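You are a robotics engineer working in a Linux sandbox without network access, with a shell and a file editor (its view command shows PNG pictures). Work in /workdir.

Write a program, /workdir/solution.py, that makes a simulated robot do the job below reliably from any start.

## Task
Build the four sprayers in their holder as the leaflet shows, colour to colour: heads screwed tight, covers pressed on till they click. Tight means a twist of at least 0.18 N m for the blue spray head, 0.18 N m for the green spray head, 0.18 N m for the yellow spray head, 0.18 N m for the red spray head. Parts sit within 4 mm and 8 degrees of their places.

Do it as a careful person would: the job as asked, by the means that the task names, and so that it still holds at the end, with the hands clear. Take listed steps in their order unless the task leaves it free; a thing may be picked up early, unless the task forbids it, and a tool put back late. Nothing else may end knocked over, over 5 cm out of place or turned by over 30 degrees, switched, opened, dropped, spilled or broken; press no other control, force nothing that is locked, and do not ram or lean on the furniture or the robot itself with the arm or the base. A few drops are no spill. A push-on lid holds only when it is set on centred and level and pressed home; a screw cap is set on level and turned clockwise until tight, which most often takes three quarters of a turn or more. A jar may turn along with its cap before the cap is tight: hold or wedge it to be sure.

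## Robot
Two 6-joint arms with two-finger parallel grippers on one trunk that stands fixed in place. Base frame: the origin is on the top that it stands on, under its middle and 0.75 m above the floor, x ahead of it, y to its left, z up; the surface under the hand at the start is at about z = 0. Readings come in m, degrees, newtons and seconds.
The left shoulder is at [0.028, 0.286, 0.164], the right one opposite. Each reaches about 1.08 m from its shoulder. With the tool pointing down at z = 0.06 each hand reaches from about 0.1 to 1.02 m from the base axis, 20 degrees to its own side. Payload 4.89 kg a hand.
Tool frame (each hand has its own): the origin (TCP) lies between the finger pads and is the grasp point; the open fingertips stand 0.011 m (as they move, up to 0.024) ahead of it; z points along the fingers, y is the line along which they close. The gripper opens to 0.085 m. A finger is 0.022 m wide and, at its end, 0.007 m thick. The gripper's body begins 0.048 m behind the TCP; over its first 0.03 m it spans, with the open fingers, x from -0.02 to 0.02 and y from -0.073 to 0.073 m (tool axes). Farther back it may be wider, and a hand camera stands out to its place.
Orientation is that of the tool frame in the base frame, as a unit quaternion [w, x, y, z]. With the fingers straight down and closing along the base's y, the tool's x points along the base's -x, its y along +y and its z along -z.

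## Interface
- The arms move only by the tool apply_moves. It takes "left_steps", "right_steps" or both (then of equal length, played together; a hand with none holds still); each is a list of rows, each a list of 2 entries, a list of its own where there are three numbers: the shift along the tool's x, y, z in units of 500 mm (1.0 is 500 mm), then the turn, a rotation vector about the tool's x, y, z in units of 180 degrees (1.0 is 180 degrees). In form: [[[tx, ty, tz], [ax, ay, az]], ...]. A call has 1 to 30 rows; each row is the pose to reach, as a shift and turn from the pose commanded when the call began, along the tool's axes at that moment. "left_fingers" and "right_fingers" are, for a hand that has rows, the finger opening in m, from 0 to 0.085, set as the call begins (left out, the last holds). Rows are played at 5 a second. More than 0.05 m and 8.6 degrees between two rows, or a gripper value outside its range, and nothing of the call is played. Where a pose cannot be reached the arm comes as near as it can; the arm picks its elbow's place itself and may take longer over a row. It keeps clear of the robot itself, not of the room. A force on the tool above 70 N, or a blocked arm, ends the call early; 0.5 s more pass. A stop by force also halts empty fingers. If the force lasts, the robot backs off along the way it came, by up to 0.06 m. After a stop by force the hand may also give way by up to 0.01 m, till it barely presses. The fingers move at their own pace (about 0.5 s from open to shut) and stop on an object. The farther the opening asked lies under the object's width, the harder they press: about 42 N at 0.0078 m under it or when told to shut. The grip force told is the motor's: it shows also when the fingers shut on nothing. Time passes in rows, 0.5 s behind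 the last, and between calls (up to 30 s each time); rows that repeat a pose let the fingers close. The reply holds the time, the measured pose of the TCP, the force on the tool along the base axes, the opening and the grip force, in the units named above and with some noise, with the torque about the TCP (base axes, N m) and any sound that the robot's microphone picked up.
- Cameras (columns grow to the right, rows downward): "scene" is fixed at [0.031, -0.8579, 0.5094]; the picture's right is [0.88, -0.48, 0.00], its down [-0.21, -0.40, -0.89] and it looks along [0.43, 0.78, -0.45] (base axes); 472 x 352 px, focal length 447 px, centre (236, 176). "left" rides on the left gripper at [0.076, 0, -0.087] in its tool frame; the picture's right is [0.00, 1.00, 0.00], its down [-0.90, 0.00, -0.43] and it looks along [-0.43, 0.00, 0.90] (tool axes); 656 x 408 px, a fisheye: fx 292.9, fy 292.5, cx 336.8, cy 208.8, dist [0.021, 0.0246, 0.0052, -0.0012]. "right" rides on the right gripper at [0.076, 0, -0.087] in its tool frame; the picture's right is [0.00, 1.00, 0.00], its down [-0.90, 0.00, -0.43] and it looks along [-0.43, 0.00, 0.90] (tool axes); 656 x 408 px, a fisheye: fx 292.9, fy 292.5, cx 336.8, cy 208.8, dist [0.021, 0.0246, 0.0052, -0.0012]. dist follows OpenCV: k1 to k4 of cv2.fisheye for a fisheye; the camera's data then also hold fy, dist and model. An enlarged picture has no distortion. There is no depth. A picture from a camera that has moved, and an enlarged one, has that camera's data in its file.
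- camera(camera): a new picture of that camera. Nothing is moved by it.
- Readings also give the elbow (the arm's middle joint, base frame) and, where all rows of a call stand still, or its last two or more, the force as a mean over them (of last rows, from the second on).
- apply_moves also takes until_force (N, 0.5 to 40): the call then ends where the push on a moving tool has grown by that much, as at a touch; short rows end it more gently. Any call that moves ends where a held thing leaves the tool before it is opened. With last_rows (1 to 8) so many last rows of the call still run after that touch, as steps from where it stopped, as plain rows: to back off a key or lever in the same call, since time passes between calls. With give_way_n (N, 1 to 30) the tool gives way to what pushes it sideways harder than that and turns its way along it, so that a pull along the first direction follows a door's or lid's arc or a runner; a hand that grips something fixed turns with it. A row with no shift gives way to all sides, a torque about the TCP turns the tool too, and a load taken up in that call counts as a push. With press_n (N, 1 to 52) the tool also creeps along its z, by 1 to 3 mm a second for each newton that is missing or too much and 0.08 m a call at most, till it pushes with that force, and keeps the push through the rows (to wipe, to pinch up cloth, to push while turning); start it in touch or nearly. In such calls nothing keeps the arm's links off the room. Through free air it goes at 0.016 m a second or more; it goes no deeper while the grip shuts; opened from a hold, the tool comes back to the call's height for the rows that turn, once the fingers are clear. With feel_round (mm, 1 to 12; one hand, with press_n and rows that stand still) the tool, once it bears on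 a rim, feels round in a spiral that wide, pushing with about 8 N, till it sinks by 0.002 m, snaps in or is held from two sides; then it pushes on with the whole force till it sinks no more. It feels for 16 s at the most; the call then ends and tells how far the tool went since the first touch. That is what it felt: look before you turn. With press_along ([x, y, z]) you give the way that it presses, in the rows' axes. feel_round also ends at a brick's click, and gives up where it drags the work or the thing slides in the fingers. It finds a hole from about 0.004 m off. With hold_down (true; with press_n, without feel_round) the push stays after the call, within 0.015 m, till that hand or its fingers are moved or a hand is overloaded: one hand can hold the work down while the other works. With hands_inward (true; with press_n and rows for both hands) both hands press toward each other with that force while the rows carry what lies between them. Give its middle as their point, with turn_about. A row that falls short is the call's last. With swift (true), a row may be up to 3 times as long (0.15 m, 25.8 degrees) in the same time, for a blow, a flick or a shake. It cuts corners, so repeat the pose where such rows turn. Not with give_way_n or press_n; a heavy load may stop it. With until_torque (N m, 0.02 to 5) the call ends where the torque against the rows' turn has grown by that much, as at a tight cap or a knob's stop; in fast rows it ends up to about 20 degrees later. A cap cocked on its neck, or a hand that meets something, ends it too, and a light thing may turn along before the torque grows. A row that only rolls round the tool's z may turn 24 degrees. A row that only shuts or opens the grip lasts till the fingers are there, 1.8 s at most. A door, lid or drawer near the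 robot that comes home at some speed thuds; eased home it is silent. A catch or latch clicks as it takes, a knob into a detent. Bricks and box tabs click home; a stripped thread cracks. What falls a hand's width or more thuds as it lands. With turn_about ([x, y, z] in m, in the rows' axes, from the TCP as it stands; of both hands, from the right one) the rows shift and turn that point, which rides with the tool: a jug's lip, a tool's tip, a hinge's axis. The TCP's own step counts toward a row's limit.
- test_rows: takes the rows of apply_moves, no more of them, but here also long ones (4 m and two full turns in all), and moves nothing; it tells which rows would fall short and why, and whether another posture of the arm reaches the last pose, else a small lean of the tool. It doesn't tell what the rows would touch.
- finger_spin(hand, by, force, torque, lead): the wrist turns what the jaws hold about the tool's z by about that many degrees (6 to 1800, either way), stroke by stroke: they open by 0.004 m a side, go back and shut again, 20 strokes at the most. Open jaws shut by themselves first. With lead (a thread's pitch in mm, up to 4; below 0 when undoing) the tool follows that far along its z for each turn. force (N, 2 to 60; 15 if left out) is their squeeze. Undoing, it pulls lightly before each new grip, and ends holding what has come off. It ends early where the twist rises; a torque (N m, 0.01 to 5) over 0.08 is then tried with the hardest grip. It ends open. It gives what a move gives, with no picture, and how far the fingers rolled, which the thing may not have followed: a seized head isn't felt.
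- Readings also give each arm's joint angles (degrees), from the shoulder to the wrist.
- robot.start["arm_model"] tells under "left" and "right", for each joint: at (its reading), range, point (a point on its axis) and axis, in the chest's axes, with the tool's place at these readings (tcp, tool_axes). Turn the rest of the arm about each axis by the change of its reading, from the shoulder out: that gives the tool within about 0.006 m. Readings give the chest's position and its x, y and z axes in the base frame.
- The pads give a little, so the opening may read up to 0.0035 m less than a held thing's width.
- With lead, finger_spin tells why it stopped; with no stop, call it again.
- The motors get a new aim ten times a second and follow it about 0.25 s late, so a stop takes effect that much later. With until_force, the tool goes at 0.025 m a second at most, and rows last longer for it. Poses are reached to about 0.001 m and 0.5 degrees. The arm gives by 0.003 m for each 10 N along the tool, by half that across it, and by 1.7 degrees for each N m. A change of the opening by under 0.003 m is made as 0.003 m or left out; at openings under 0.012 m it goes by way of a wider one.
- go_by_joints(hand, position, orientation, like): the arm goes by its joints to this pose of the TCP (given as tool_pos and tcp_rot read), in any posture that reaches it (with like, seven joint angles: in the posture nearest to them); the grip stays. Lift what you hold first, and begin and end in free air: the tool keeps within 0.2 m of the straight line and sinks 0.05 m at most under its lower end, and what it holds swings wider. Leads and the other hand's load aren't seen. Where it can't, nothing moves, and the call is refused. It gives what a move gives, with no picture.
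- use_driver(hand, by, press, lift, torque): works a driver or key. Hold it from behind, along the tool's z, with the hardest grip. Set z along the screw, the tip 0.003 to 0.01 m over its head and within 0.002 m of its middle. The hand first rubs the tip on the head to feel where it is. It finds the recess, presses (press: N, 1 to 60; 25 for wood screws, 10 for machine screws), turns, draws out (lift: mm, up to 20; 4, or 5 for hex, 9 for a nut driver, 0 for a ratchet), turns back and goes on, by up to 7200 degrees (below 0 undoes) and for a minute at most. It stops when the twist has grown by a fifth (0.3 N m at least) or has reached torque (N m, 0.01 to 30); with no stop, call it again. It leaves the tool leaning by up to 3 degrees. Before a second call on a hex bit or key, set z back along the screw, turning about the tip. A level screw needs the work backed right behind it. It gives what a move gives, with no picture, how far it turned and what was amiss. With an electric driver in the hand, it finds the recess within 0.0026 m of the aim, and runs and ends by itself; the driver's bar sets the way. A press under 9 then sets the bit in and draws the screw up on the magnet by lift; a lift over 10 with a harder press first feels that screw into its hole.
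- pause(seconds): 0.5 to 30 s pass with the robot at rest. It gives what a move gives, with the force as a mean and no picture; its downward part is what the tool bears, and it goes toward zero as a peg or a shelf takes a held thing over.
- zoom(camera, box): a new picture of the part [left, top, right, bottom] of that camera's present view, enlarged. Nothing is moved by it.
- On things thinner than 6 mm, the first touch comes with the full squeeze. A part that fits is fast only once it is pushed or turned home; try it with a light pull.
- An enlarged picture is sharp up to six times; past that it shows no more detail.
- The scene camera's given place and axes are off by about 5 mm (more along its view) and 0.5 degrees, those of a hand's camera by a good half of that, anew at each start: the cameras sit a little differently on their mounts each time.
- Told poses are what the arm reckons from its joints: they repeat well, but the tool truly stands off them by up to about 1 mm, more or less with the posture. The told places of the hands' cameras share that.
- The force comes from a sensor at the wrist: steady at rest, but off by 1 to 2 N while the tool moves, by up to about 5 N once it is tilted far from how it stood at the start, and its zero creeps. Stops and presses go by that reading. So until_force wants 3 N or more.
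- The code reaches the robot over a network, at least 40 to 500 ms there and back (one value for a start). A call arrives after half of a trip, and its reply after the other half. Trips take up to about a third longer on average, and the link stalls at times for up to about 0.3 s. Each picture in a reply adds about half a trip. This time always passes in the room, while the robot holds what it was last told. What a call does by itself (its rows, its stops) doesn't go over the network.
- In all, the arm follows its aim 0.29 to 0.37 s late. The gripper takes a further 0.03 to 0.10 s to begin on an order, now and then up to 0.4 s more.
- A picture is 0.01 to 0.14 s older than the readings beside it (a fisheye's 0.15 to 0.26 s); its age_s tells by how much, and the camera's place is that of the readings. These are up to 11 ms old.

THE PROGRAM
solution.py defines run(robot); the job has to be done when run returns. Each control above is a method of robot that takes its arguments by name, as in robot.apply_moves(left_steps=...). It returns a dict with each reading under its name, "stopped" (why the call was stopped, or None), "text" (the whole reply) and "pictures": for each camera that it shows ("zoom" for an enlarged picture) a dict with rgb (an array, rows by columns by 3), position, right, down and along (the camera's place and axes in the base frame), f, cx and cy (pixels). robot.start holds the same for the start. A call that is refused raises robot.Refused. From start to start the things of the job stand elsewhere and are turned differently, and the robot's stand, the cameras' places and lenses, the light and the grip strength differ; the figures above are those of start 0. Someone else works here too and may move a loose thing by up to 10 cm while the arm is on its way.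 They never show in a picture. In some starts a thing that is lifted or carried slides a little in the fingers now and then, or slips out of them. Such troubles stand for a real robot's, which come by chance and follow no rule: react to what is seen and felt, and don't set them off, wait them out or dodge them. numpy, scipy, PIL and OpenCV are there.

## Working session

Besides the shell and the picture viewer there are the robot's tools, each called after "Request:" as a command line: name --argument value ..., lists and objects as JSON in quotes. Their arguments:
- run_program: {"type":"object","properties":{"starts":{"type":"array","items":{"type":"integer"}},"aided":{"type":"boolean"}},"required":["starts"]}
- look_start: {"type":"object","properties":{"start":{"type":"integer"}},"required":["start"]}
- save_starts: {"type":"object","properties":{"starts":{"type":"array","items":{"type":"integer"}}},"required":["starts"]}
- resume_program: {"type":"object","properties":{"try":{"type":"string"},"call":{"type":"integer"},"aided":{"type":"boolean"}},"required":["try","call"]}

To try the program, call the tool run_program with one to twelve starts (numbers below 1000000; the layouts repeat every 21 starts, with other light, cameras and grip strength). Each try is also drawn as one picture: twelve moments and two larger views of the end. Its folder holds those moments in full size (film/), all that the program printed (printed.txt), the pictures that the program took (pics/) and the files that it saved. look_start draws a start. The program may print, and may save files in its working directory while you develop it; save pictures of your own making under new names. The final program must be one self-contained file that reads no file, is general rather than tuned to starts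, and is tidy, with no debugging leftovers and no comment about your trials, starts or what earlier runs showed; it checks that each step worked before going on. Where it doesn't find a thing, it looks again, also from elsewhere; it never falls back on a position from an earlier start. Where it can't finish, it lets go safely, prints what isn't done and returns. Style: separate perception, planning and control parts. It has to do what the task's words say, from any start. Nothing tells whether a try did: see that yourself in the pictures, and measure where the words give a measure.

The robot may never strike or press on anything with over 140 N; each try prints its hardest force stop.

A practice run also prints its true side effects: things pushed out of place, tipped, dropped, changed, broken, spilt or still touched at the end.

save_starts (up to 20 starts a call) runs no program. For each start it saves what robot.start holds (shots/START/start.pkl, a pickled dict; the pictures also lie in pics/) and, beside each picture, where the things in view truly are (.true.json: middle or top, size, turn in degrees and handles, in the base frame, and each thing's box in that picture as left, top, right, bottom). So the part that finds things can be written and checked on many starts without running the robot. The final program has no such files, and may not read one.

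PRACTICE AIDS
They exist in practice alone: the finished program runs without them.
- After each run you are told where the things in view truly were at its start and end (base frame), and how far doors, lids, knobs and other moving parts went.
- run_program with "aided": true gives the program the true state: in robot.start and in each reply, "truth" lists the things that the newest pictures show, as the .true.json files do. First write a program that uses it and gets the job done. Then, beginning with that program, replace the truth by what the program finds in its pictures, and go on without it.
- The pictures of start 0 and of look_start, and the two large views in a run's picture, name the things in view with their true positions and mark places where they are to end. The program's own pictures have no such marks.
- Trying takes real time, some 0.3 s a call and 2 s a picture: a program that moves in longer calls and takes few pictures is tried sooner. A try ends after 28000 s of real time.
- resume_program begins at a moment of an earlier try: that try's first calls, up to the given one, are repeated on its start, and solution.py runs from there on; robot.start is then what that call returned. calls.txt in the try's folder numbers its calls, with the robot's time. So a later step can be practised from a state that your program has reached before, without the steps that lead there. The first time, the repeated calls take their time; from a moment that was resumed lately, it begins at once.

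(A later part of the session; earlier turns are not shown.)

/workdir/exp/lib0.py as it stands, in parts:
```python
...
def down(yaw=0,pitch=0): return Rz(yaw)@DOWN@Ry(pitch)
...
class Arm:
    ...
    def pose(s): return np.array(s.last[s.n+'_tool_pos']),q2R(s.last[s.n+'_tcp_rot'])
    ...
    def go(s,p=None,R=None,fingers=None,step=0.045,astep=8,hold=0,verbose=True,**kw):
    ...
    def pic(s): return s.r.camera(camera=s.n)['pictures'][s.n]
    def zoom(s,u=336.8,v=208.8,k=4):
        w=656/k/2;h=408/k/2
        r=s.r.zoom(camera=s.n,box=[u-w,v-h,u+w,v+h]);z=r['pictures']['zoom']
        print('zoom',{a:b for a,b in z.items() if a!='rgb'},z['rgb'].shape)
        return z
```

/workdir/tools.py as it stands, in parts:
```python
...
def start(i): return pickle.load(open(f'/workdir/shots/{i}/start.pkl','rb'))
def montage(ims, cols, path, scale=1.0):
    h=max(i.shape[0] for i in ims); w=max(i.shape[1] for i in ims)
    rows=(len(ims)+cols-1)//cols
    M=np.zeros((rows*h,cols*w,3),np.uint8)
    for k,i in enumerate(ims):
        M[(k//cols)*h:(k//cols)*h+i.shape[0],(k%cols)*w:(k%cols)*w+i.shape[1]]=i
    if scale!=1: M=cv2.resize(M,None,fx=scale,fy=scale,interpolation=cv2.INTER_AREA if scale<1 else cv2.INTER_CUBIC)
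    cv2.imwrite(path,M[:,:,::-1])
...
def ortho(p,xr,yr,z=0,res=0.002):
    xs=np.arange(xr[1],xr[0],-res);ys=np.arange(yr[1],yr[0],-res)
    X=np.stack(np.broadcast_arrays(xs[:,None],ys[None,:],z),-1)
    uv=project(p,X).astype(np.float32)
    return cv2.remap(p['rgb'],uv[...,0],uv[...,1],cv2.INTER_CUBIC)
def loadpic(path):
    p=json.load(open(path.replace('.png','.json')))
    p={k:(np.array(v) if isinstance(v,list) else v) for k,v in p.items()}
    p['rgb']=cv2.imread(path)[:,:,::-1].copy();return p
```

View /workdir/tmp/a.png

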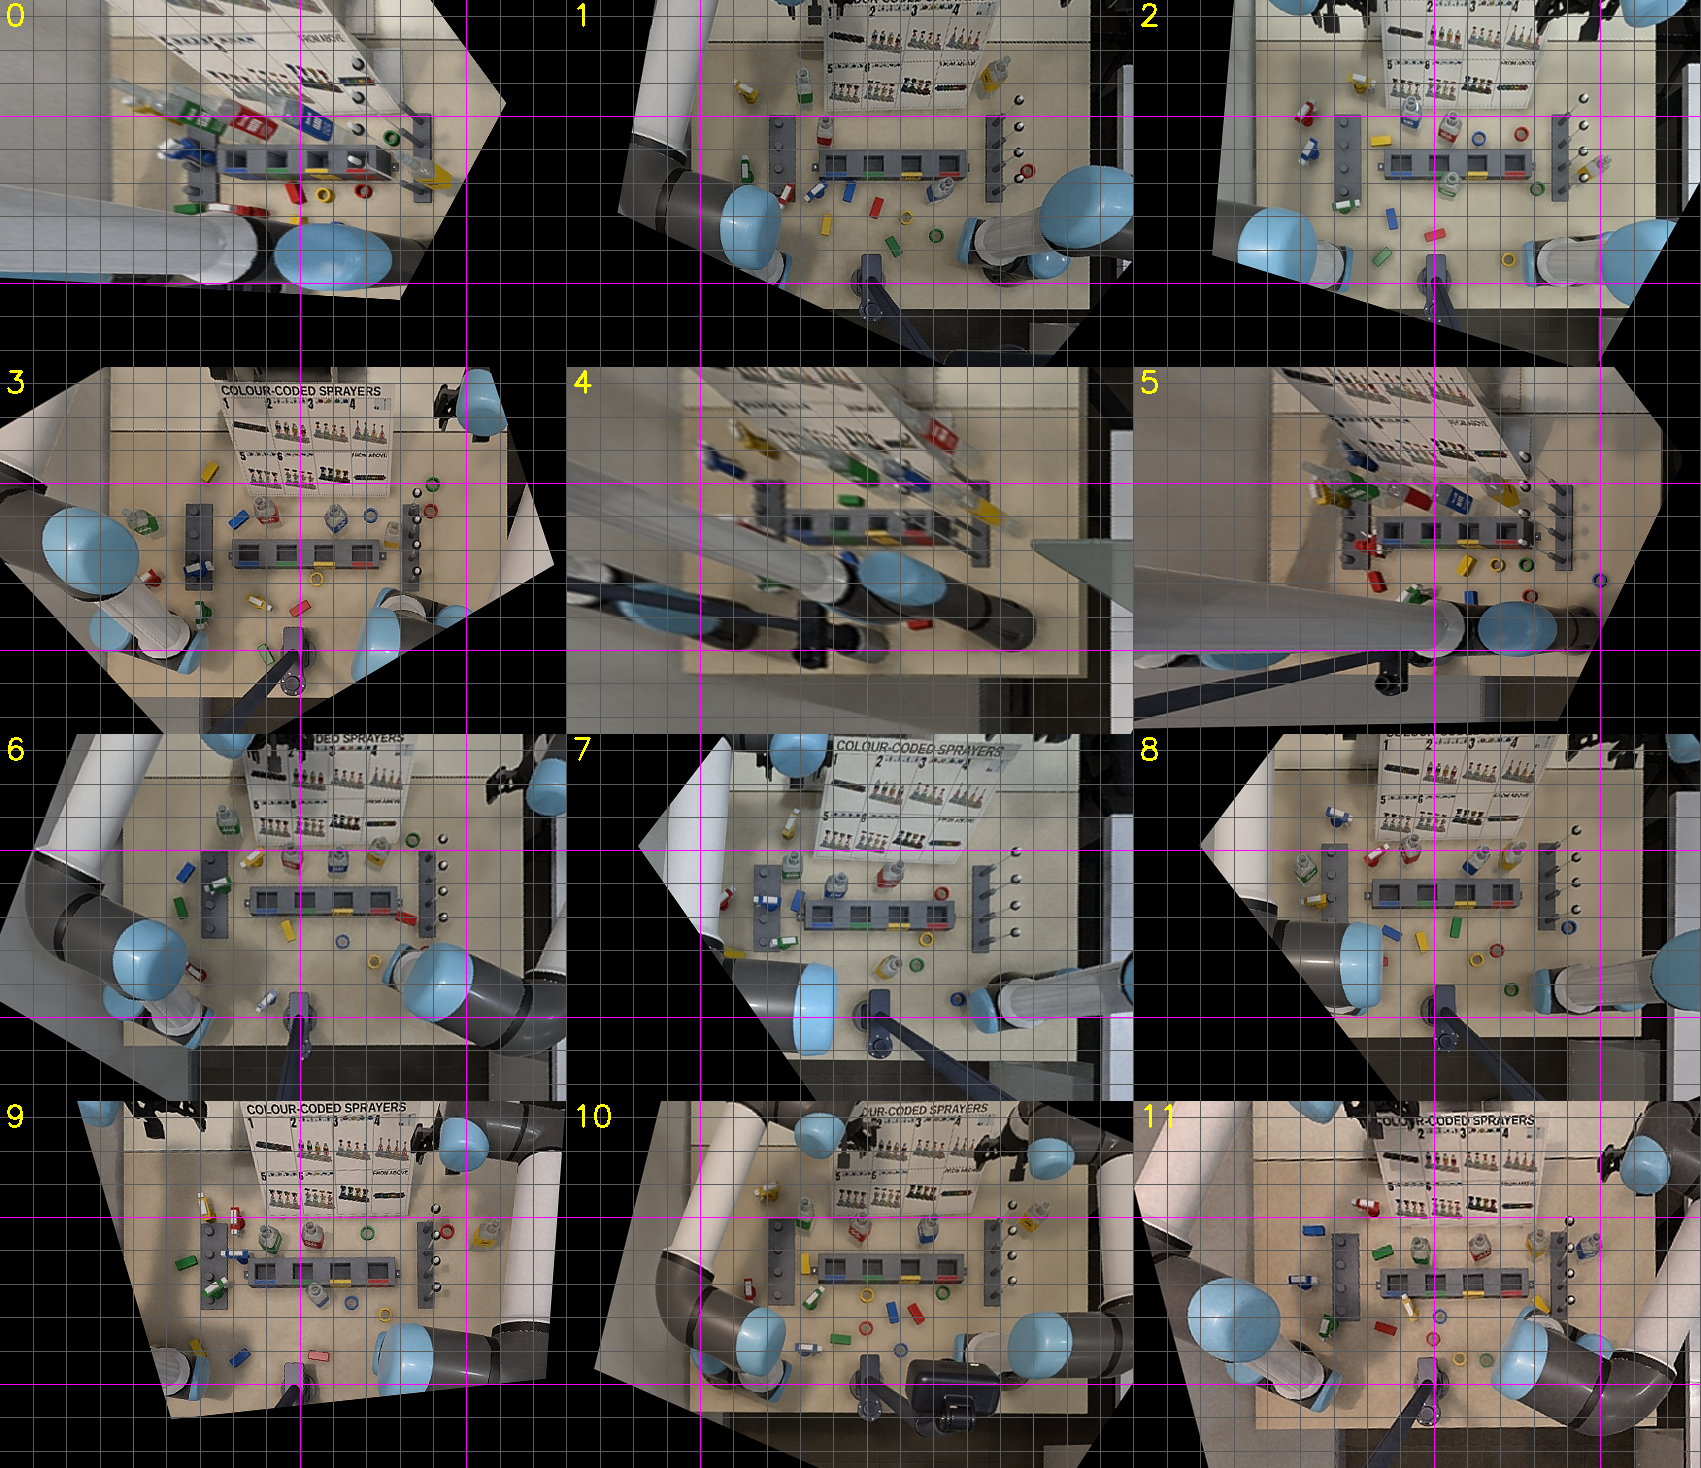

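View /workdir/tmp/b.png

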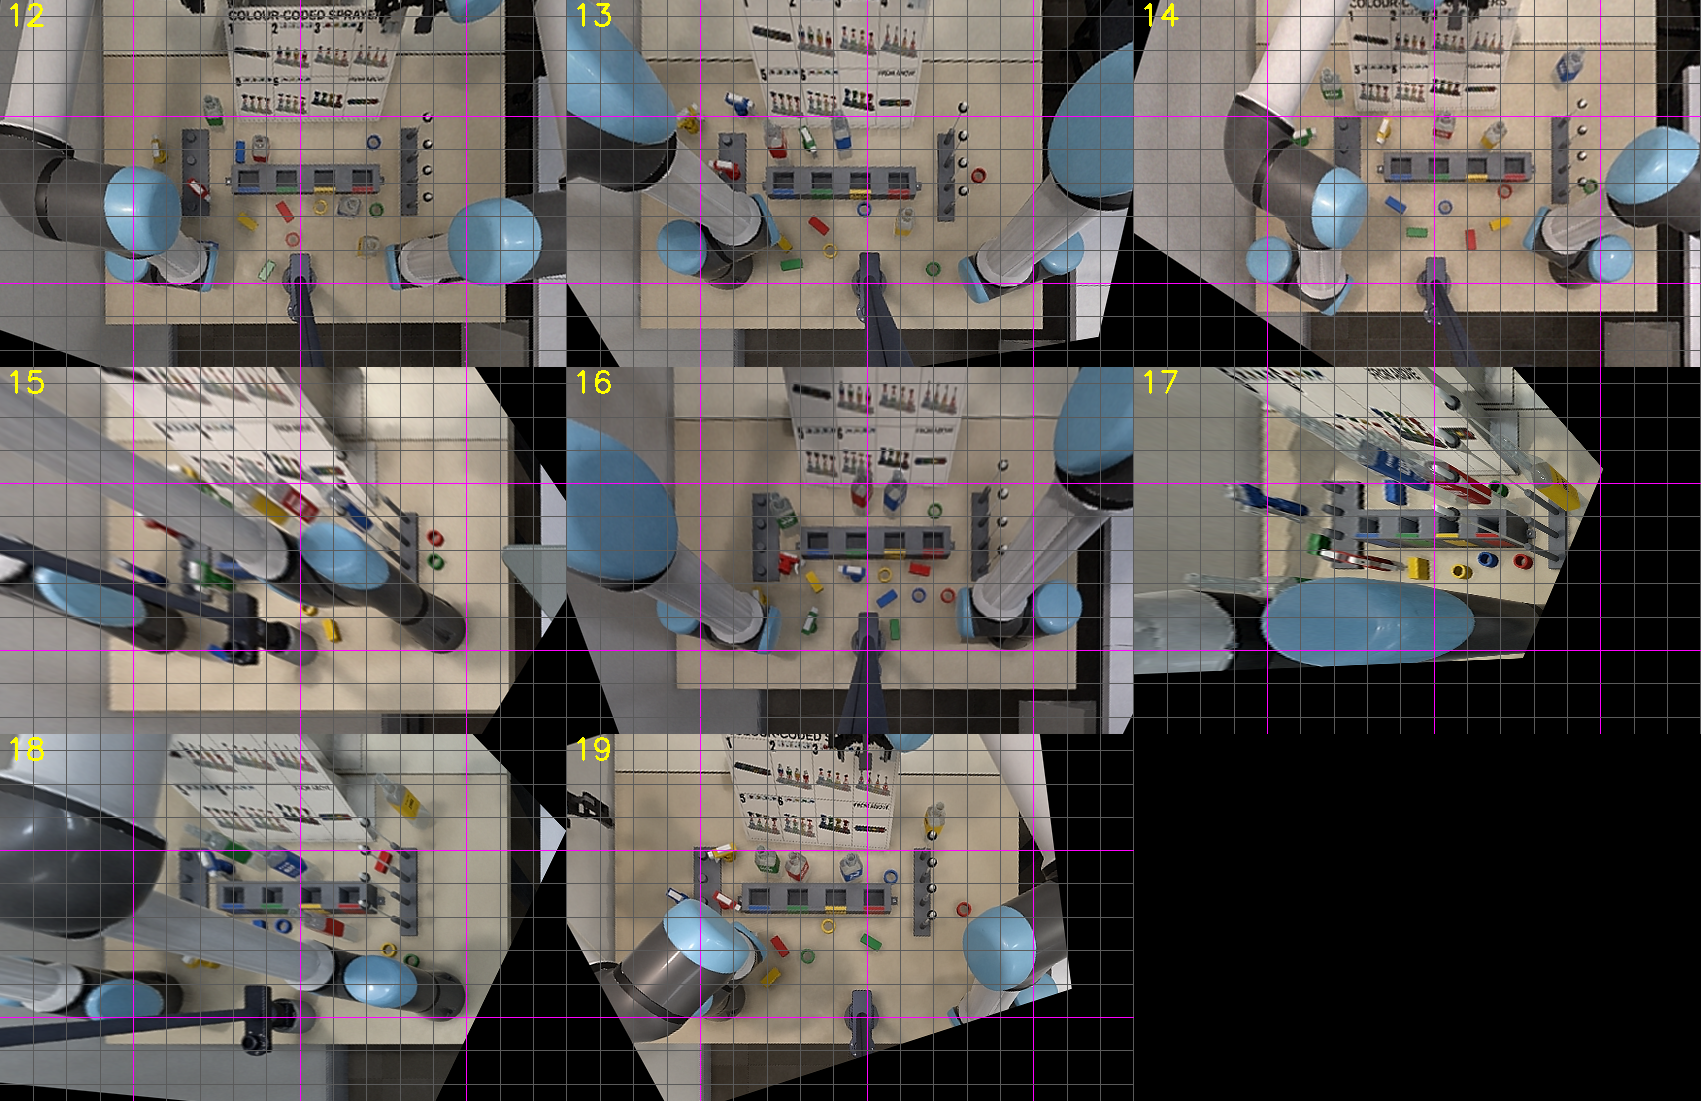

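```bash
cd /workdir; cat > kin0.py <<'E'
import numpy as np
def fk(side,q):
    s=1 if side=='right' else -1
    q1,q2,_,q4,q5,q6,q7=np.radians(q)
    er=np.array([np.cos(q1),np.sin(q1),0]);el=np.array([-np.sin(q1),np.cos(q1),0]);ez=np.array([0,0,1.])
    d=lambda a:np.sin(a)*er+np.cos(a)*ez
    B=np.array([0.06,-0.42,0.164]);S=B+0.138*el;E=S+0.425*d(q2);E2=E-0.131*el;W1=E2+0.392*d(q2+q4);W2=W1+0.127*el
    a=q2+q4-q5+np.pi/2;a5=d(a);n=d(a+np.pi/2);W3=W2+0.1*a5;z=np.sin(q6)*n+np.cos(q6)*el
    x=-a5*np.cos(q7)+np.cross(z,-a5)*np.sin(q7);T=W3+0.242*z
    M=np.array([1,s,1])
    return {k:(v*M).round(4) for k,v in dict(S=S,E=E,E2=E2,W1=W1,W2=W2,W3=W3,T=T,x=x,z=z).items()}
if __name__=='__main__':
    for side,q in [('left',[13.23,9.12,0,83.92,93.03,89.96,13.24]),('left',[18.6,-39.5,0,134.8,97.3,92.2,22.3]),('left',[17.1,-44,0,135.9,109.3,97.6,20.2]),('left',[-18.5,-15.3,0,131.6,106,88.3,-43.2]),('left',[-23.7,-31,0,104.2,73.5,89.8,-23.5]),('left',[14.7,-39.2,0,133.6,94.5,90.1,14.6]),('right',[-70,-27.3,0,128.2,74.3,60.9,-134.5]),('right',[-59.7,-0.8,0,108.3,71.4,70.9,-156])]:
        print(side,q);print('  ',{k:v.tolist() for k,v in fk(side,q).items()})
E
python3 kin0.py; python3 -c "
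from tools import *
p=loadpic('runs/004_start9/pics/003_left.png');q=loadpic('runs/004_start9/pics/046_right.png');r=loadpic('runs/004_start9/pics/007_left.png')
ims=[]
for a in (p,r):
    im=ortho(a,(0.0,0.8),(0.1,0.7),0,0.001)
    for y in np.arange(0.1,0.7,0.05): cv2.line(im,(int((0.7-y)/.001),0),(int((0.7-y)/.001),20),(255,0,255),1); cv2.putText(im,'%.2f'%y,(int((0.7-y)/.001),35),0,0.4,(255,0,255))
    ims.append(im)
montage(ims,2,'tmp/a.png')"
```

```text
left [13.23, 9.12, 0, 83.92, 93.03, 89.96, 13.24]
   {'S': [0.0284, 0.2857, 0.164], 'E': [0.094, 0.2702, 0.5836], 'E2': [0.124, 0.3978, 0.5836], 'W1': [0.505, 0.3082, 0.5628], 'W2': [0.476, 0.1846, 0.5628], 'W3': [0.5733, 0.1617, 0.5628], 'T': [0.5732, 0.1615, 0.3208], 'x': [-1.0, -0.0002, 0.0003], 'z': [-0.0003, -0.0006, -1.0]}
left [18.6, -39.5, 0, 134.8, 97.3, 92.2, 22.3]
   {'S': [0.016, 0.2892, 0.164], 'E': [-0.2402, 0.3754, 0.4919], 'E2': [-0.1984, 0.4996, 0.4919], 'W1': [0.1715, 0.3751, 0.4557], 'W2': [0.131, 0.2547, 0.4557], 'W3': [0.2257, 0.2229, 0.4592], 'T': [0.2367, 0.229, 0.2175], 'x': [-0.9968, -0.0646, -0.0468], 'z': [0.0453, 0.0253, -0.9987]}
left [17.1, -44, 0, 135.9, 109.3, 97.6, 20.2]
   {'S': [0.0194, 0.2881, 0.164], 'E': [-0.2628, 0.3749, 0.4697], 'E2': [-0.2242, 0.5001, 0.4697], 'W1': [0.1502, 0.3849, 0.4567], 'W2': [0.1129, 0.2635, 0.4567], 'W3': [0.2041, 0.2355, 0.4866], 'T': [0.2821, 0.245, 0.2577], 'x': [-0.9435, -0.0678, -0.3242], 'z': [0.3222, 0.0393, -0.9459]}
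left [-18.5, -15.3, 0, 131.6, 106, 88.3, -43.2]
   {'S': [0.1038, 0.2891, 0.164], 'E': [-0.0026, 0.2535, 0.5739], 'E2': [-0.0441, 0.3778, 0.5739], 'W1': [0.2891, 0.4893, 0.4003], 'W2': [0.3294, 0.3688, 0.4003], 'W3': [0.4227, 0.4001, 0.3824], 'T': [0.384, 0.3795, 0.1444], 'x': [-0.9007, 0.4202, 0.1104], 'z': [-0.1601, -0.0848, -0.9835]}
left [-23.7, -31, 0, 104.2, 73.5, 89.8, -23.5]
   {'S': [0.1155, 0.2936, 0.164], 'E': [-0.085, 0.2057, 0.5283], 'E2': [-0.1376, 0.3256, 0.5283], 'W1': [0.206, 0.4764, 0.6416], 'W2': [0.2571, 0.3602, 0.6416], 'W3': [0.3486, 0.4004, 0.6421], 'T': [0.3501, 0.4001, 0.4001], 'x': [-1.0, -0.0035, -0.0062], 'z': [0.0062, -0.0011, -1.0]}
left [14.7, -39.2, 0, 133.6, 94.5, 90.1, 14.6]
   {'S': [0.025, 0.2865, 0.164], 'E': [-0.2348, 0.3547, 0.4934], 'E2': [-0.2016, 0.4814, 0.4934], 'W1': [0.1765, 0.3822, 0.4633], 'W2': [0.1442, 0.2594, 0.4633], 'W3': [0.241, 0.234, 0.4635], 'T': [0.2415, 0.2343, 0.2215], 'x': [-1.0, 0.0017, -0.0021], 'z': [0.0021, 0.0012, -1.0]}
right [-70, -27.3, 0, 128.2, 74.3, 60.9, -134.5]
   {'S': [0.1897, -0.3728, 0.164], 'E': [0.123, -0.1896, 0.5417], 'E2': [-0.0001, -0.2344, 0.5417], 'W1': [0.1316, -0.5961, 0.4675], 'W2': [0.2509, -0.5527, 0.4675], 'W3': [0.2815, -0.6367, 0.4228], 'T': [0.3597, -0.5075, 0.2337], 'x': [-0.4244, -0.6561, -0.624], 'z': [0.3232, 0.534, -0.7813]}
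right [-59.7, -0.8, 0, 108.3, 71.4, 70.9, -156]
   {'S': [0.1791, -0.3504, 0.164], 'E': [0.1762, -0.3453, 0.589], 'E2': [0.063, -0.4113, 0.589], 'W1': [0.2517, -0.7341, 0.4711], 'W2': [0.3613, -0.6701, 0.4711], 'W3': [0.4021, -0.7398, 0.4122], 'T': [0.4025, -0.5835, 0.2274], 'x': [0.001, -0.7635, -0.6458], 'z': [0.0016, 0.6458, -0.7635]}
```

View /workdir/tmp/a.png

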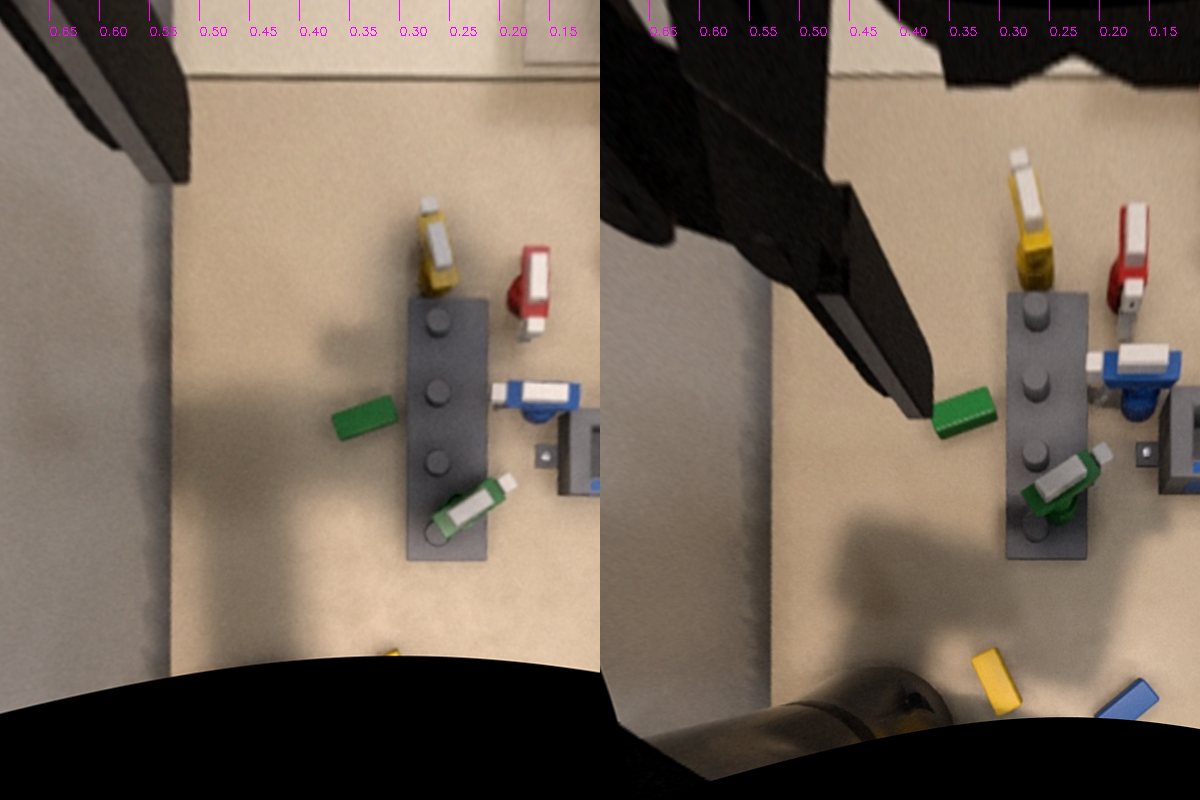

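```bash
cd /workdir; cat >> exp/lib0.py <<'E'
def ik(side,p,R):
    M=np.array([1,1 if side=='right' else -1,1.]);p=p*M;z=R[:,2]*M;x=R[:,0]*M
    W=p-0.242*z-np.array([0.06,-0.42,0.164]);r=np.hypot(W[0],W[1]);q1=np.arctan2(W[1],W[0])-np.arcsin(0.134/r)
    er=np.array([np.cos(q1),np.sin(q1),0]);el=np.array([-np.sin(q1),np.cos(q1),0])
    q6=np.arccos(z@el);n=(z-np.cos(q6)*el)/np.sin(q6);a5=np.cross(n,el);W1=W-0.134*el-0.1*a5
    u,v=W1@er,W1[2];d=np.hypot(u,v);q4=np.arccos((d*d-0.425**2-0.392**2)/(2*0.425*0.392))
    q2=np.arctan2(u,v)-np.arctan2(0.392*np.sin(q4),0.425+0.392*np.cos(q4))
    q5=q2+q4+np.pi/2-np.arctan2(a5@er,a5[2]);q7=np.arctan2(x@np.cross(z,-a5),x@-a5)
    B=np.array([0.06,-0.42,0.164]);E2=B+0.425*(np.sin(q2)*er+np.cos(q2)*np.array([0,0,1]))+0.007*el
    return np.degrees([q1,q2,0,q4,q5,q6,q7]),E2*M,(B+W1+0.007*el)*M
_go=Arm.go
def safe_go(s,p=None,R=None,**kw):
    p1=s.p if p is None else np.array(p,float);R1=s.R if R is None else R
    rv=Rot.from_matrix(s.R.T@R1).as_rotvec();q7=None
    for t in np.linspace(0.1,1,19):
        q,E,W=ik(s.n,s.p+t*(p1-s.p),s.R@Rot.from_rotvec(rv*t).as_matrix())
        if not np.isfinite(q).all() or E[1]>0.48 or W[1]>0.472 or q[0]<-35 or abs(q[6])>173 or q[3]>150 or (q7 is not None and abs(q[6]-q7)>90):
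            print('UNSAFE',s.n,p1,q,E,W);return None
        q7=q[6]
    return _go(s,p1,R1,**kw)
Arm.go=safe_go
def look_zoom(s,pt,k=4):
    p,R=s.pose();c=p+R@np.array([0.076,0,-0.087]);d=R.T@(np.array(pt)-c)
    x=d[1];y=d@np.array([-0.903,0,-0.43]);z=d@np.array([-0.43,0,0.903]);r=np.hypot(x,y)+1e-9;th=np.arctan2(r,z);th*=1+0.021*th**2+0.0246*th**4
    try: return s.zoom(336.8+292.9*th*x/r,208.8+292.5*th*y/r,k)
    except Exception as e: print('zoomfail',e)
Arm.zoom_at=look_zoom
E
cat > exp/e2.py <<'E'
def run(robot):
    L=Arm(robot,'left');R=Arm(robot,'right')
    L.go([0.5,0.15,0.36]); 
    R.go([0.5,-0.25,0.42],down(90,-55))
    R.pic(); R.zoom_at([0.5,0.15,0.44],3)
    for yaw,w in ((90,0.085),(90,0.04),(90,0.0),(180,0.085)):
        L.go([0.5,0.15,0.36],down(yaw),fingers=w,hold=3); R.zoom_at([0.5,0.15,0.43],4); L.pic()
    L.go([0.5,0.15,0.36],down(90)); L.go(None,down(0)); L.go(None,down(-90));R.zoom_at([0.5,0.15,0.43],4)
    for b in ([200,0,360,120],[0,0,236,176],[0,130,236,352]): robot.zoom(camera='scene',box=b)
    R.zoom_at([0.3,0.3,0.55],1.5)
    r=robot.test_rows(right_steps=[[[0,0,0.8],[0,0,0]]]);print(r['text'])
    for box in ([0,0,100,100],[600,300,656,408],[-50,-50,50,50],[300,200,320,210],[0,0,656,408],[200,100,400,140]):
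        try:
            r=robot.zoom(camera='right',box=box);z=r['pictures']['zoom'];print(box,r['text'],z['f'],z['cx'],z['cy'],z['rgb'].shape)
        except Exception as e: print(box,'refused',e)
E
cat exp/lib0.py exp/e2.py > solution.py
```

```text
(no output)
```

Request:
run_program --starts '[17]'

```text
start 17: the program ran to its end; ended at 24 s after 30 calls; force stops 0; side effects: none; picture: runs/005_start17/film.png
truly, at the start (base frame, m): blue label bottle middle [0.454, -0.078, 0.073], turned 172.0 degrees; blue neck ring middle [0.266, -0.174, 0.006], turned 17.0 degrees; dip tube middle [0.267, -0.38, 0.083], turned -90.0 degrees; green label bottle middle [0.145, 0.106, 0.073], turned -58.0 degrees; green neck ring middle [0.475, -0.204, 0.006], turned -90.0 degrees; dip tube middle [0.336, -0.38, 0.083], turned -90.0 degrees; yellow label bottle middle [0.4, -0.471, 0.073], turned -166.0 degrees; yellow neck ring middle [0.231, -0.095, 0.006], turned -123.0 degrees; dip tube middle [0.403, -0.38, 0.083], turned -90.0 degrees; red label bottle middle [0.411, -0.233, 0.073], turned 86.0 degrees; red neck ring middle [0.261, -0.279, 0.006], turned -149.0 degrees; dip tube middle [0.472, -0.381, 0.083], turned -90.0 degrees; blue spray head middle [0.407, 0.401, 0.029], turned -160.0 degrees; blue pump cover middle [0.463, 0.098, 0.008], turned -177.0 degrees; green spray head middle [0.149, 0.25, 0.029], turned -78.0 degrees; green pump cover middle [0.307, 0.323, 0.008], turned 171.0 degrees
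truly, at the end (base frame, m): blue label bottle middle [0.454, -0.078, 0.073], turned 172.0 degrees; blue neck ring middle [0.266, -0.174, 0.006], turned 17.0 degrees; dip tube middle [0.267, -0.38, 0.083], turned -90.0 degrees; green label bottle middle [0.145, 0.106, 0.073], turned -58.0 degrees; green neck ring middle [0.475, -0.204, 0.006], turned -90.0 degrees; dip tube middle [0.336, -0.38, 0.083], turned -90.0 degrees; yellow label bottle middle [0.4, -0.471, 0.073], turned -166.0 degrees; yellow neck ring middle [0.231, -0.095, 0.006], turned -123.0 degrees; dip tube middle [0.403, -0.38, 0.083], turned -90.0 degrees; red label bottle middle [0.411, -0.233, 0.073], turned 86.0 degrees; red neck ring middle [0.261, -0.279, 0.006], turned -149.0 degrees; dip tube middle [0.472, -0.381, 0.083], turned -90.0 degrees; blue spray head middle [0.407, 0.401, 0.029], turned -160.0 degrees; blue pump cover middle [0.463, 0.098, 0.008], turned -177.0 degrees; green spray head middle [0.149, 0.25, 0.029], turned -78.0 degrees; green pump cover middle [0.307, 0.323, 0.008], turned 171.0 degrees
2  0.2] rerr [0.   0.16 0.16] F [-0.1  0.7 -0.6] T [-0.1  -0.01  0.  ] w 0.0 27.7 q [ 16.5   0.9   0.   87.1  87.9  90.  106.6] None ["left joints allow a turn about the tool's z of: [280.0, -60.0]"] []
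zoom {'position': array([ 0.4995, -0.3644,  0.4075]), 'right': array([-1.    ,  0.0004, -0.0018]), 'down': array([-0.0017,  0.1636,  0.9865]), 'along': array([ 0.0007,  0.9865, -0.1636]), 'f': 1090.9, 'cx': 327.8, 'cy': 85.1, 'age_s': 0.237} (656, 656, 3)
UNSAFE left [0.5  0.15 0.36] [ 16.4902   0.9113   0.      87.1804  88.0917  90.     173.9902] [0.0645 0.4114 0.5889] [0.4402 0.3002 0.602 ]
zoom {'position': array([ 0.4995, -0.3645,  0.4075]), 'right': array([-1.    ,  0.0004, -0.0019]), 'down': array([-0.0017,  0.1636,  0.9865]), 'along': array([ 0.0007,  0.9865, -0.1636]), 'f': 1090.9, 'cx': 327.8, 'cy': 85.1, 'age_s': 0.238} (656, 656, 3)
 left t 15.0 p [0.4997 0.1502 0.3602] err [-0.3  0.2  0.2] rerr [0.   0.16 0.16] F [ 0.2  0.2 -0.4] T [-0.04  0.04 -0.01] w 0.0 26.4 q [ 16.5   0.9   0.   87.1  87.9  90.  106.6] None ["left joints allow a turn about the tool's z of: [280.0, -60.0]"] []
 left t 18.2 p [0.4997 0.15   0.3601] err [-0.3  0.   0.1] rerr [ 0.    0.   -0.23] F [ 0.3  0.8 -0.3] T [-0.11  0.04 -0.01] w 0.0 26.9 q [16.5  0.8  0.  87.2 88.1 89.9 16.3] None ["left joints allow a turn about the tool's z of: [190.0, -150.0]"] []
 left t 21.4 p [0.4997 0.1499 0.36  ] err [-0.3 -0.1  0. ] rerr [-0.08  0.24 -0.  ] F [ 0.3  0.2 -0.4] T [0.   0.05 0.01] w 0.0 27.3 q [ 16.4   0.9   0.   87.1  87.9  89.9 -73.5] None ["left joints allow a turn about the tool's z of: [100.0, -240.0]"] []
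zoom {'position': array([ 0.4995, -0.3645,  0.4075]), 'right': array([-1.    ,  0.0004, -0.0019]), 'down': array([-0.0017,  0.1636,  0.9865]), 'along': array([ 0.0007,  0.9865, -0.1636]), 'f': 1090.9, 'cx': 327.8, 'cy': 85.1, 'age_s': 0.249} (656, 656, 3)
zoomfail 452.457451568268 is not a number from 0 to 408
every row is in reach
[0, 0, 100, 100] 1.35 times; it has an f, cx and cy of its own 396.1 849.3 849.3 (656, 656, 3)
[600, 300, 656, 408] 1.30 times; it has an f, cx and cy of its own 382.1 -163.5 -163.5 (656, 656, 3)
[-50, -50, 50, 50] refused -50 is not a number from 0 to 656
[300, 200, 320, 210] 8.36 times; it has an f, cx and cy of its own 2447.2 552.5 358.5 (656, 656, 3)
[0, 0, 656, 408] 0.52 times; it has an f, cx and cy of its own 152.9 327.8 327.8 (656, 656, 3)
[200, 100, 400, 140] 2.97 times; it has an f, cx and cy of its own 870.9 456.7 614.4 (656, 656, 3)
```

```bash
cd /workdir; cat runs/005*/printed.txt | grep -v "^zoom" | cut -c1-260; ls runs/005*/pics | grep png; python3 -c "
from tools import *
fs=sorted(glob.glob('runs/005*/pics/*zoom.png'))
ims=[cv2.imread(f)[:,:,::-1] for f in fs]
g=lambda i:(255*(i/255.)**0.55).astype(np.uint8)
montage([g(i) for i in ims[:6]],3,'tmp/a.png',1);montage([g(i) for i in ims[6:10]],2,'tmp/b.png',1)"
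```

```text
 left t 1.2 p [0.4995 0.1498 0.3605] err [-0.5 -0.2  0.5] rerr [0.23 0.   0.  ] F [ 0.4  0.4 -0.5] T [-0.08  0.06  0.  ] w 0.0852 0.0 q [16.6  0.9  0.  87.1 88.  90.2 16.6] None ["left joints allow a turn about the tool's z of: [190.0, -150.0]"] []
 right t 4.6 p [ 0.4995 -0.2496  0.4204] err [-0.5  0.4  0.4] rerr [ 0.09 -0.14 -0.07] F [-0.2  1.3  1.9] T [-0.25  0.01  0.02] w 0.0852 0.0 q [ -21.4   -8.3    0.    95.3   59.6   40.1 -124.4] None ["right joints allow a turn about the tool's z of: [300.0, -5
 left t 8.8 p [0.4997 0.1502 0.3602] err [-0.3  0.2  0.2] rerr [0.   0.16 0.16] F [ 0.2  0.7 -0.8] T [-0.1   0.04 -0.01] w 0.0852 0.0 q [ 16.5   0.9   0.   87.1  87.9  90.  106.6] None ["left joints allow a turn about the tool's z of: [280.0, -60.0]"] []
 left t 11.0 p [0.4997 0.1502 0.3602] err [-0.3  0.2  0.2] rerr [0.   0.16 0.16] F [ 0.3  0.4 -0.6] T [-0.06  0.05 -0.01] w 0.04 0.0 q [ 16.5   0.9   0.   87.1  87.9  90.  106.6] None ["left joints allow a turn about the tool's z of: [280.0, -60.0]"] []
 left t 13.2 p [0.4997 0.1502 0.3602] err [-0.3  0.2  0.2] rerr [0.   0.16 0.16] F [-0.1  0.7 -0.6] T [-0.1  -0.01  0.  ] w 0.0 27.7 q [ 16.5   0.9   0.   87.1  87.9  90.  106.6] None ["left joints allow a turn about the tool's z of: [280.0, -60.0]"] []
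UNSAFE left [0.5  0.15 0.36] [ 16.4902   0.9113   0.      87.1804  88.0917  90.     173.9902] [0.0645 0.4114 0.5889] [0.4402 0.3002 0.602 ]
 left t 15.0 p [0.4997 0.1502 0.3602] err [-0.3  0.2  0.2] rerr [0.   0.16 0.16] F [ 0.2  0.2 -0.4] T [-0.04  0.04 -0.01] w 0.0 26.4 q [ 16.5   0.9   0.   87.1  87.9  90.  106.6] None ["left joints allow a turn about the tool's z of: [280.0, -60.0]"] []
 left t 18.2 p [0.4997 0.15   0.3601] err [-0.3  0.   0.1] rerr [ 0.    0.   -0.23] F [ 0.3  0.8 -0.3] T [-0.11  0.04 -0.01] w 0.0 26.9 q [16.5  0.8  0.  87.2 88.1 89.9 16.3] None ["left joints allow a turn about the tool's z of: [190.0, -150.0]"] []
 left t 21.4 p [0.4997 0.1499 0.36  ] err [-0.3 -0.1  0. ] rerr [-0.08  0.24 -0.  ] F [ 0.3  0.2 -0.4] T [0.   0.05 0.01] w 0.0 27.3 q [ 16.4   0.9   0.   87.1  87.9  89.9 -73.5] None ["left joints allow a turn about the tool's z of: [100.0, -240.0]"] []
every row is in reach
[0, 0, 100, 100] 1.35 times; it has an f, cx and cy of its own 396.1 849.3 849.3 (656, 656, 3)
[600, 300, 656, 408] 1.30 times; it has an f, cx and cy of its own 382.1 -163.5 -163.5 (656, 656, 3)
[-50, -50, 50, 50] refused -50 is not a number from 0 to 656
[300, 200, 320, 210] 8.36 times; it has an f, cx and cy of its own 2447.2 552.5 358.5 (656, 656, 3)
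[0, 0, 656, 408] 0.52 times; it has an f, cx and cy of its own 152.9 327.8 327.8 (656, 656, 3)
[200, 100, 400, 140] 2.97 times; it has an f, cx and cy of its own 870.9 456.7 614.4 (656, 656, 3)
000_left.png
000_right.png
000_scene.png
003_right.png
004_zoom.png
007_zoom.png
008_left.png
010_zoom.png
011_left.png
013_zoom.png
014_left.png
015_zoom.png
017_left.png
022_zoom.png
023_zoom.png
024_zoom.png
025_zoom.png
027_zoom.png
028_zoom.png
029_zoom.png
030_zoom.png
031_zoom.png
```

View /workdir/tmp/a.png

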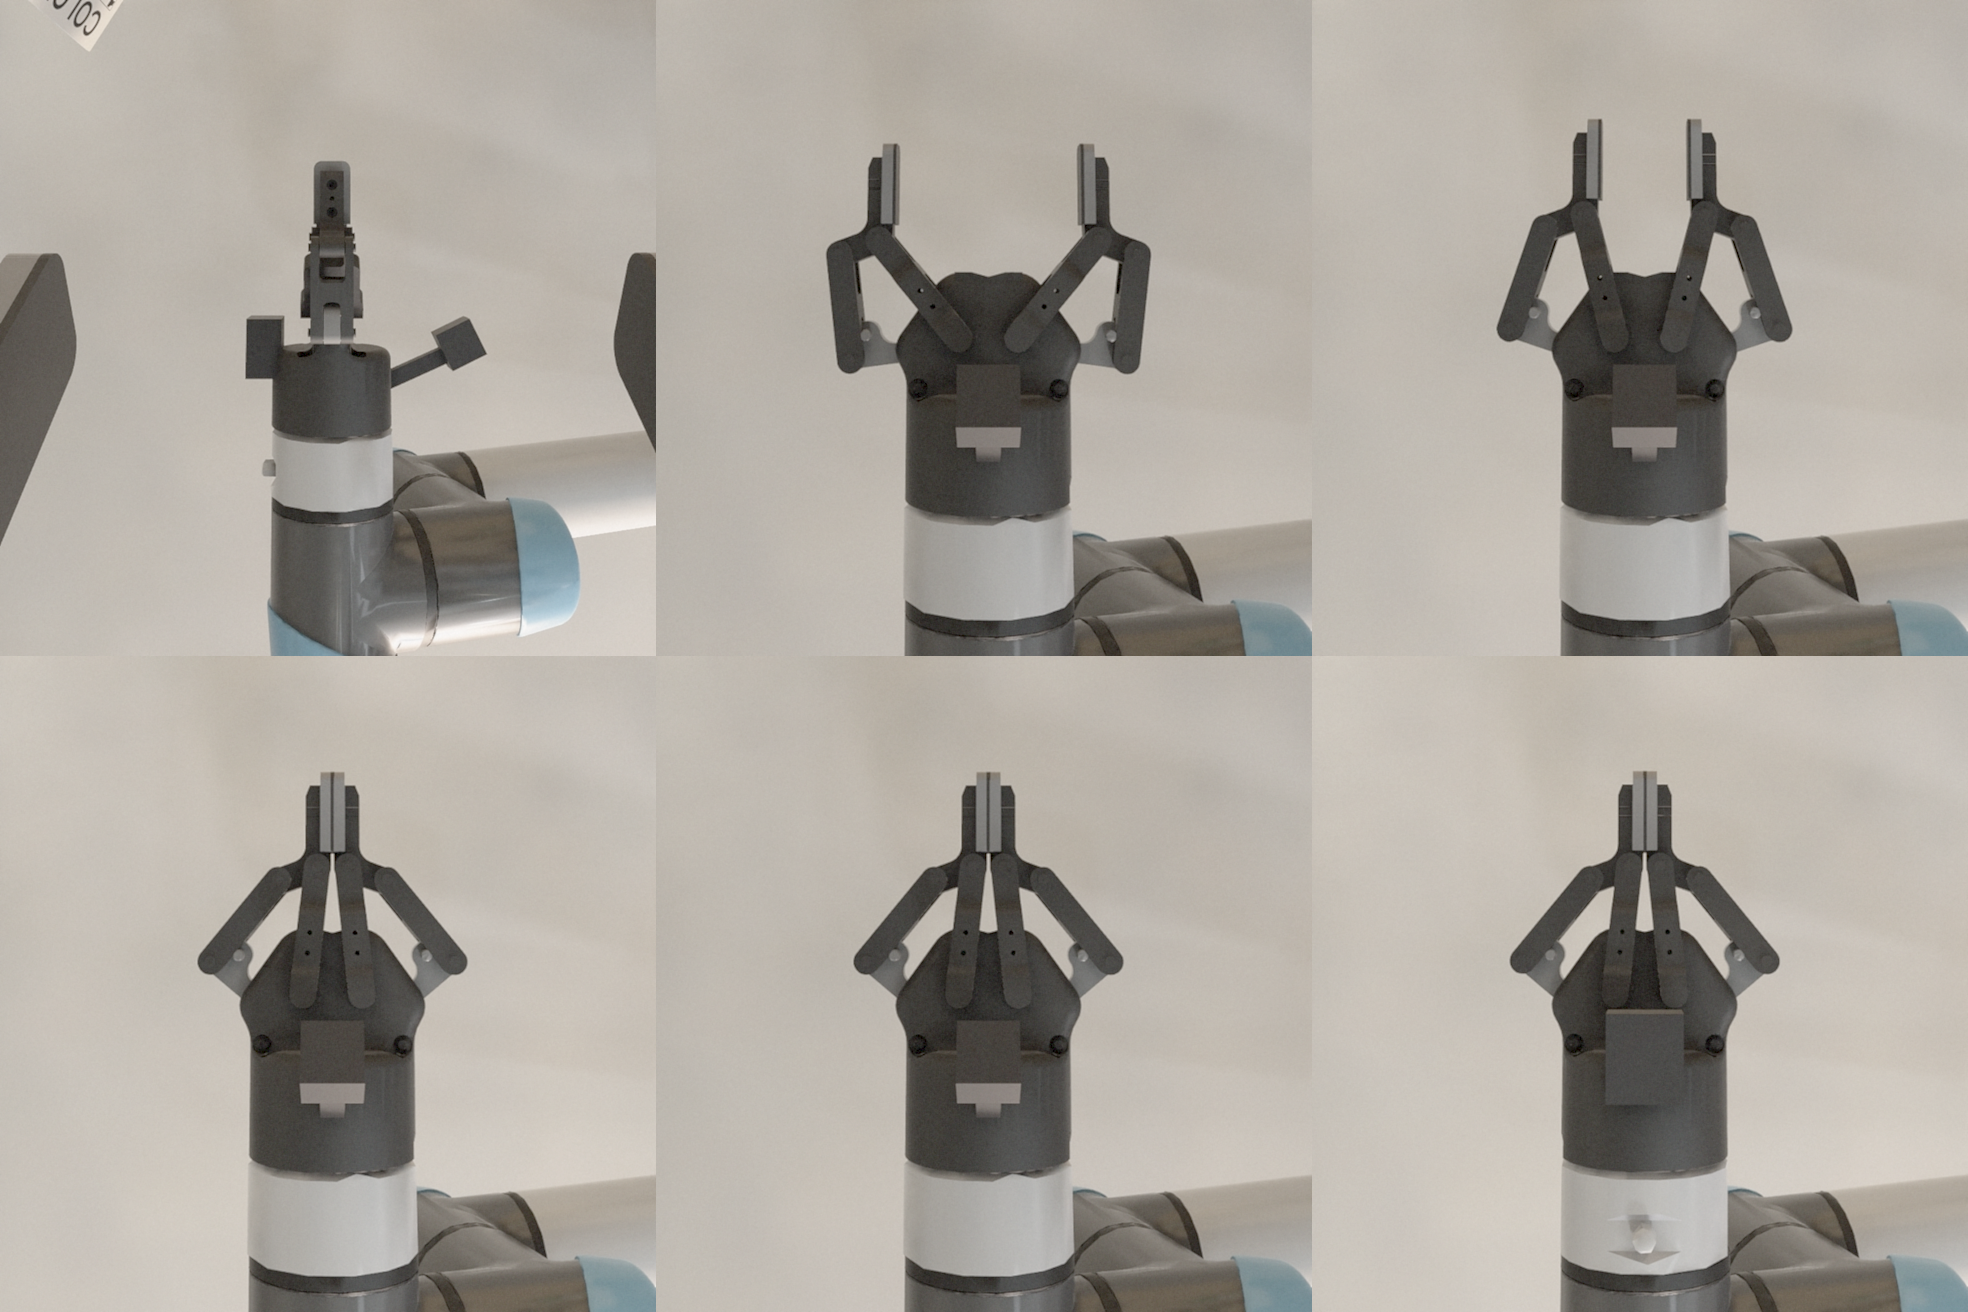

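```bash
cd /workdir; cat > exp/e3.py <<'E'
def run(robot):
    L=Arm(robot,'left');R=Arm(robot,'right')
    p=robot.start['pictures']['scene']
    def sz(pt,k):
        d=np.array(pt)-p['position'];u=p['cx']+p['f']*(d@p['right'])/(d@p['along']);v=p['cy']+p['f']*(d@p['down'])/(d@p['along'])
        w=236/k;h=176/k
        robot.zoom(camera='scene',box=[max(0,u-w),max(0,v-h),min(472,u+w),min(352,v+h)])
    sz([0,0,0.1],4);sz([0.6,-0.1,0.12],3);sz([0.06,-0.35,0.15],3);sz([0,0,0.6],1.6)
E
cat exp/lib0.py exp/e3.py > solution.py
```

```text
(no output)
```

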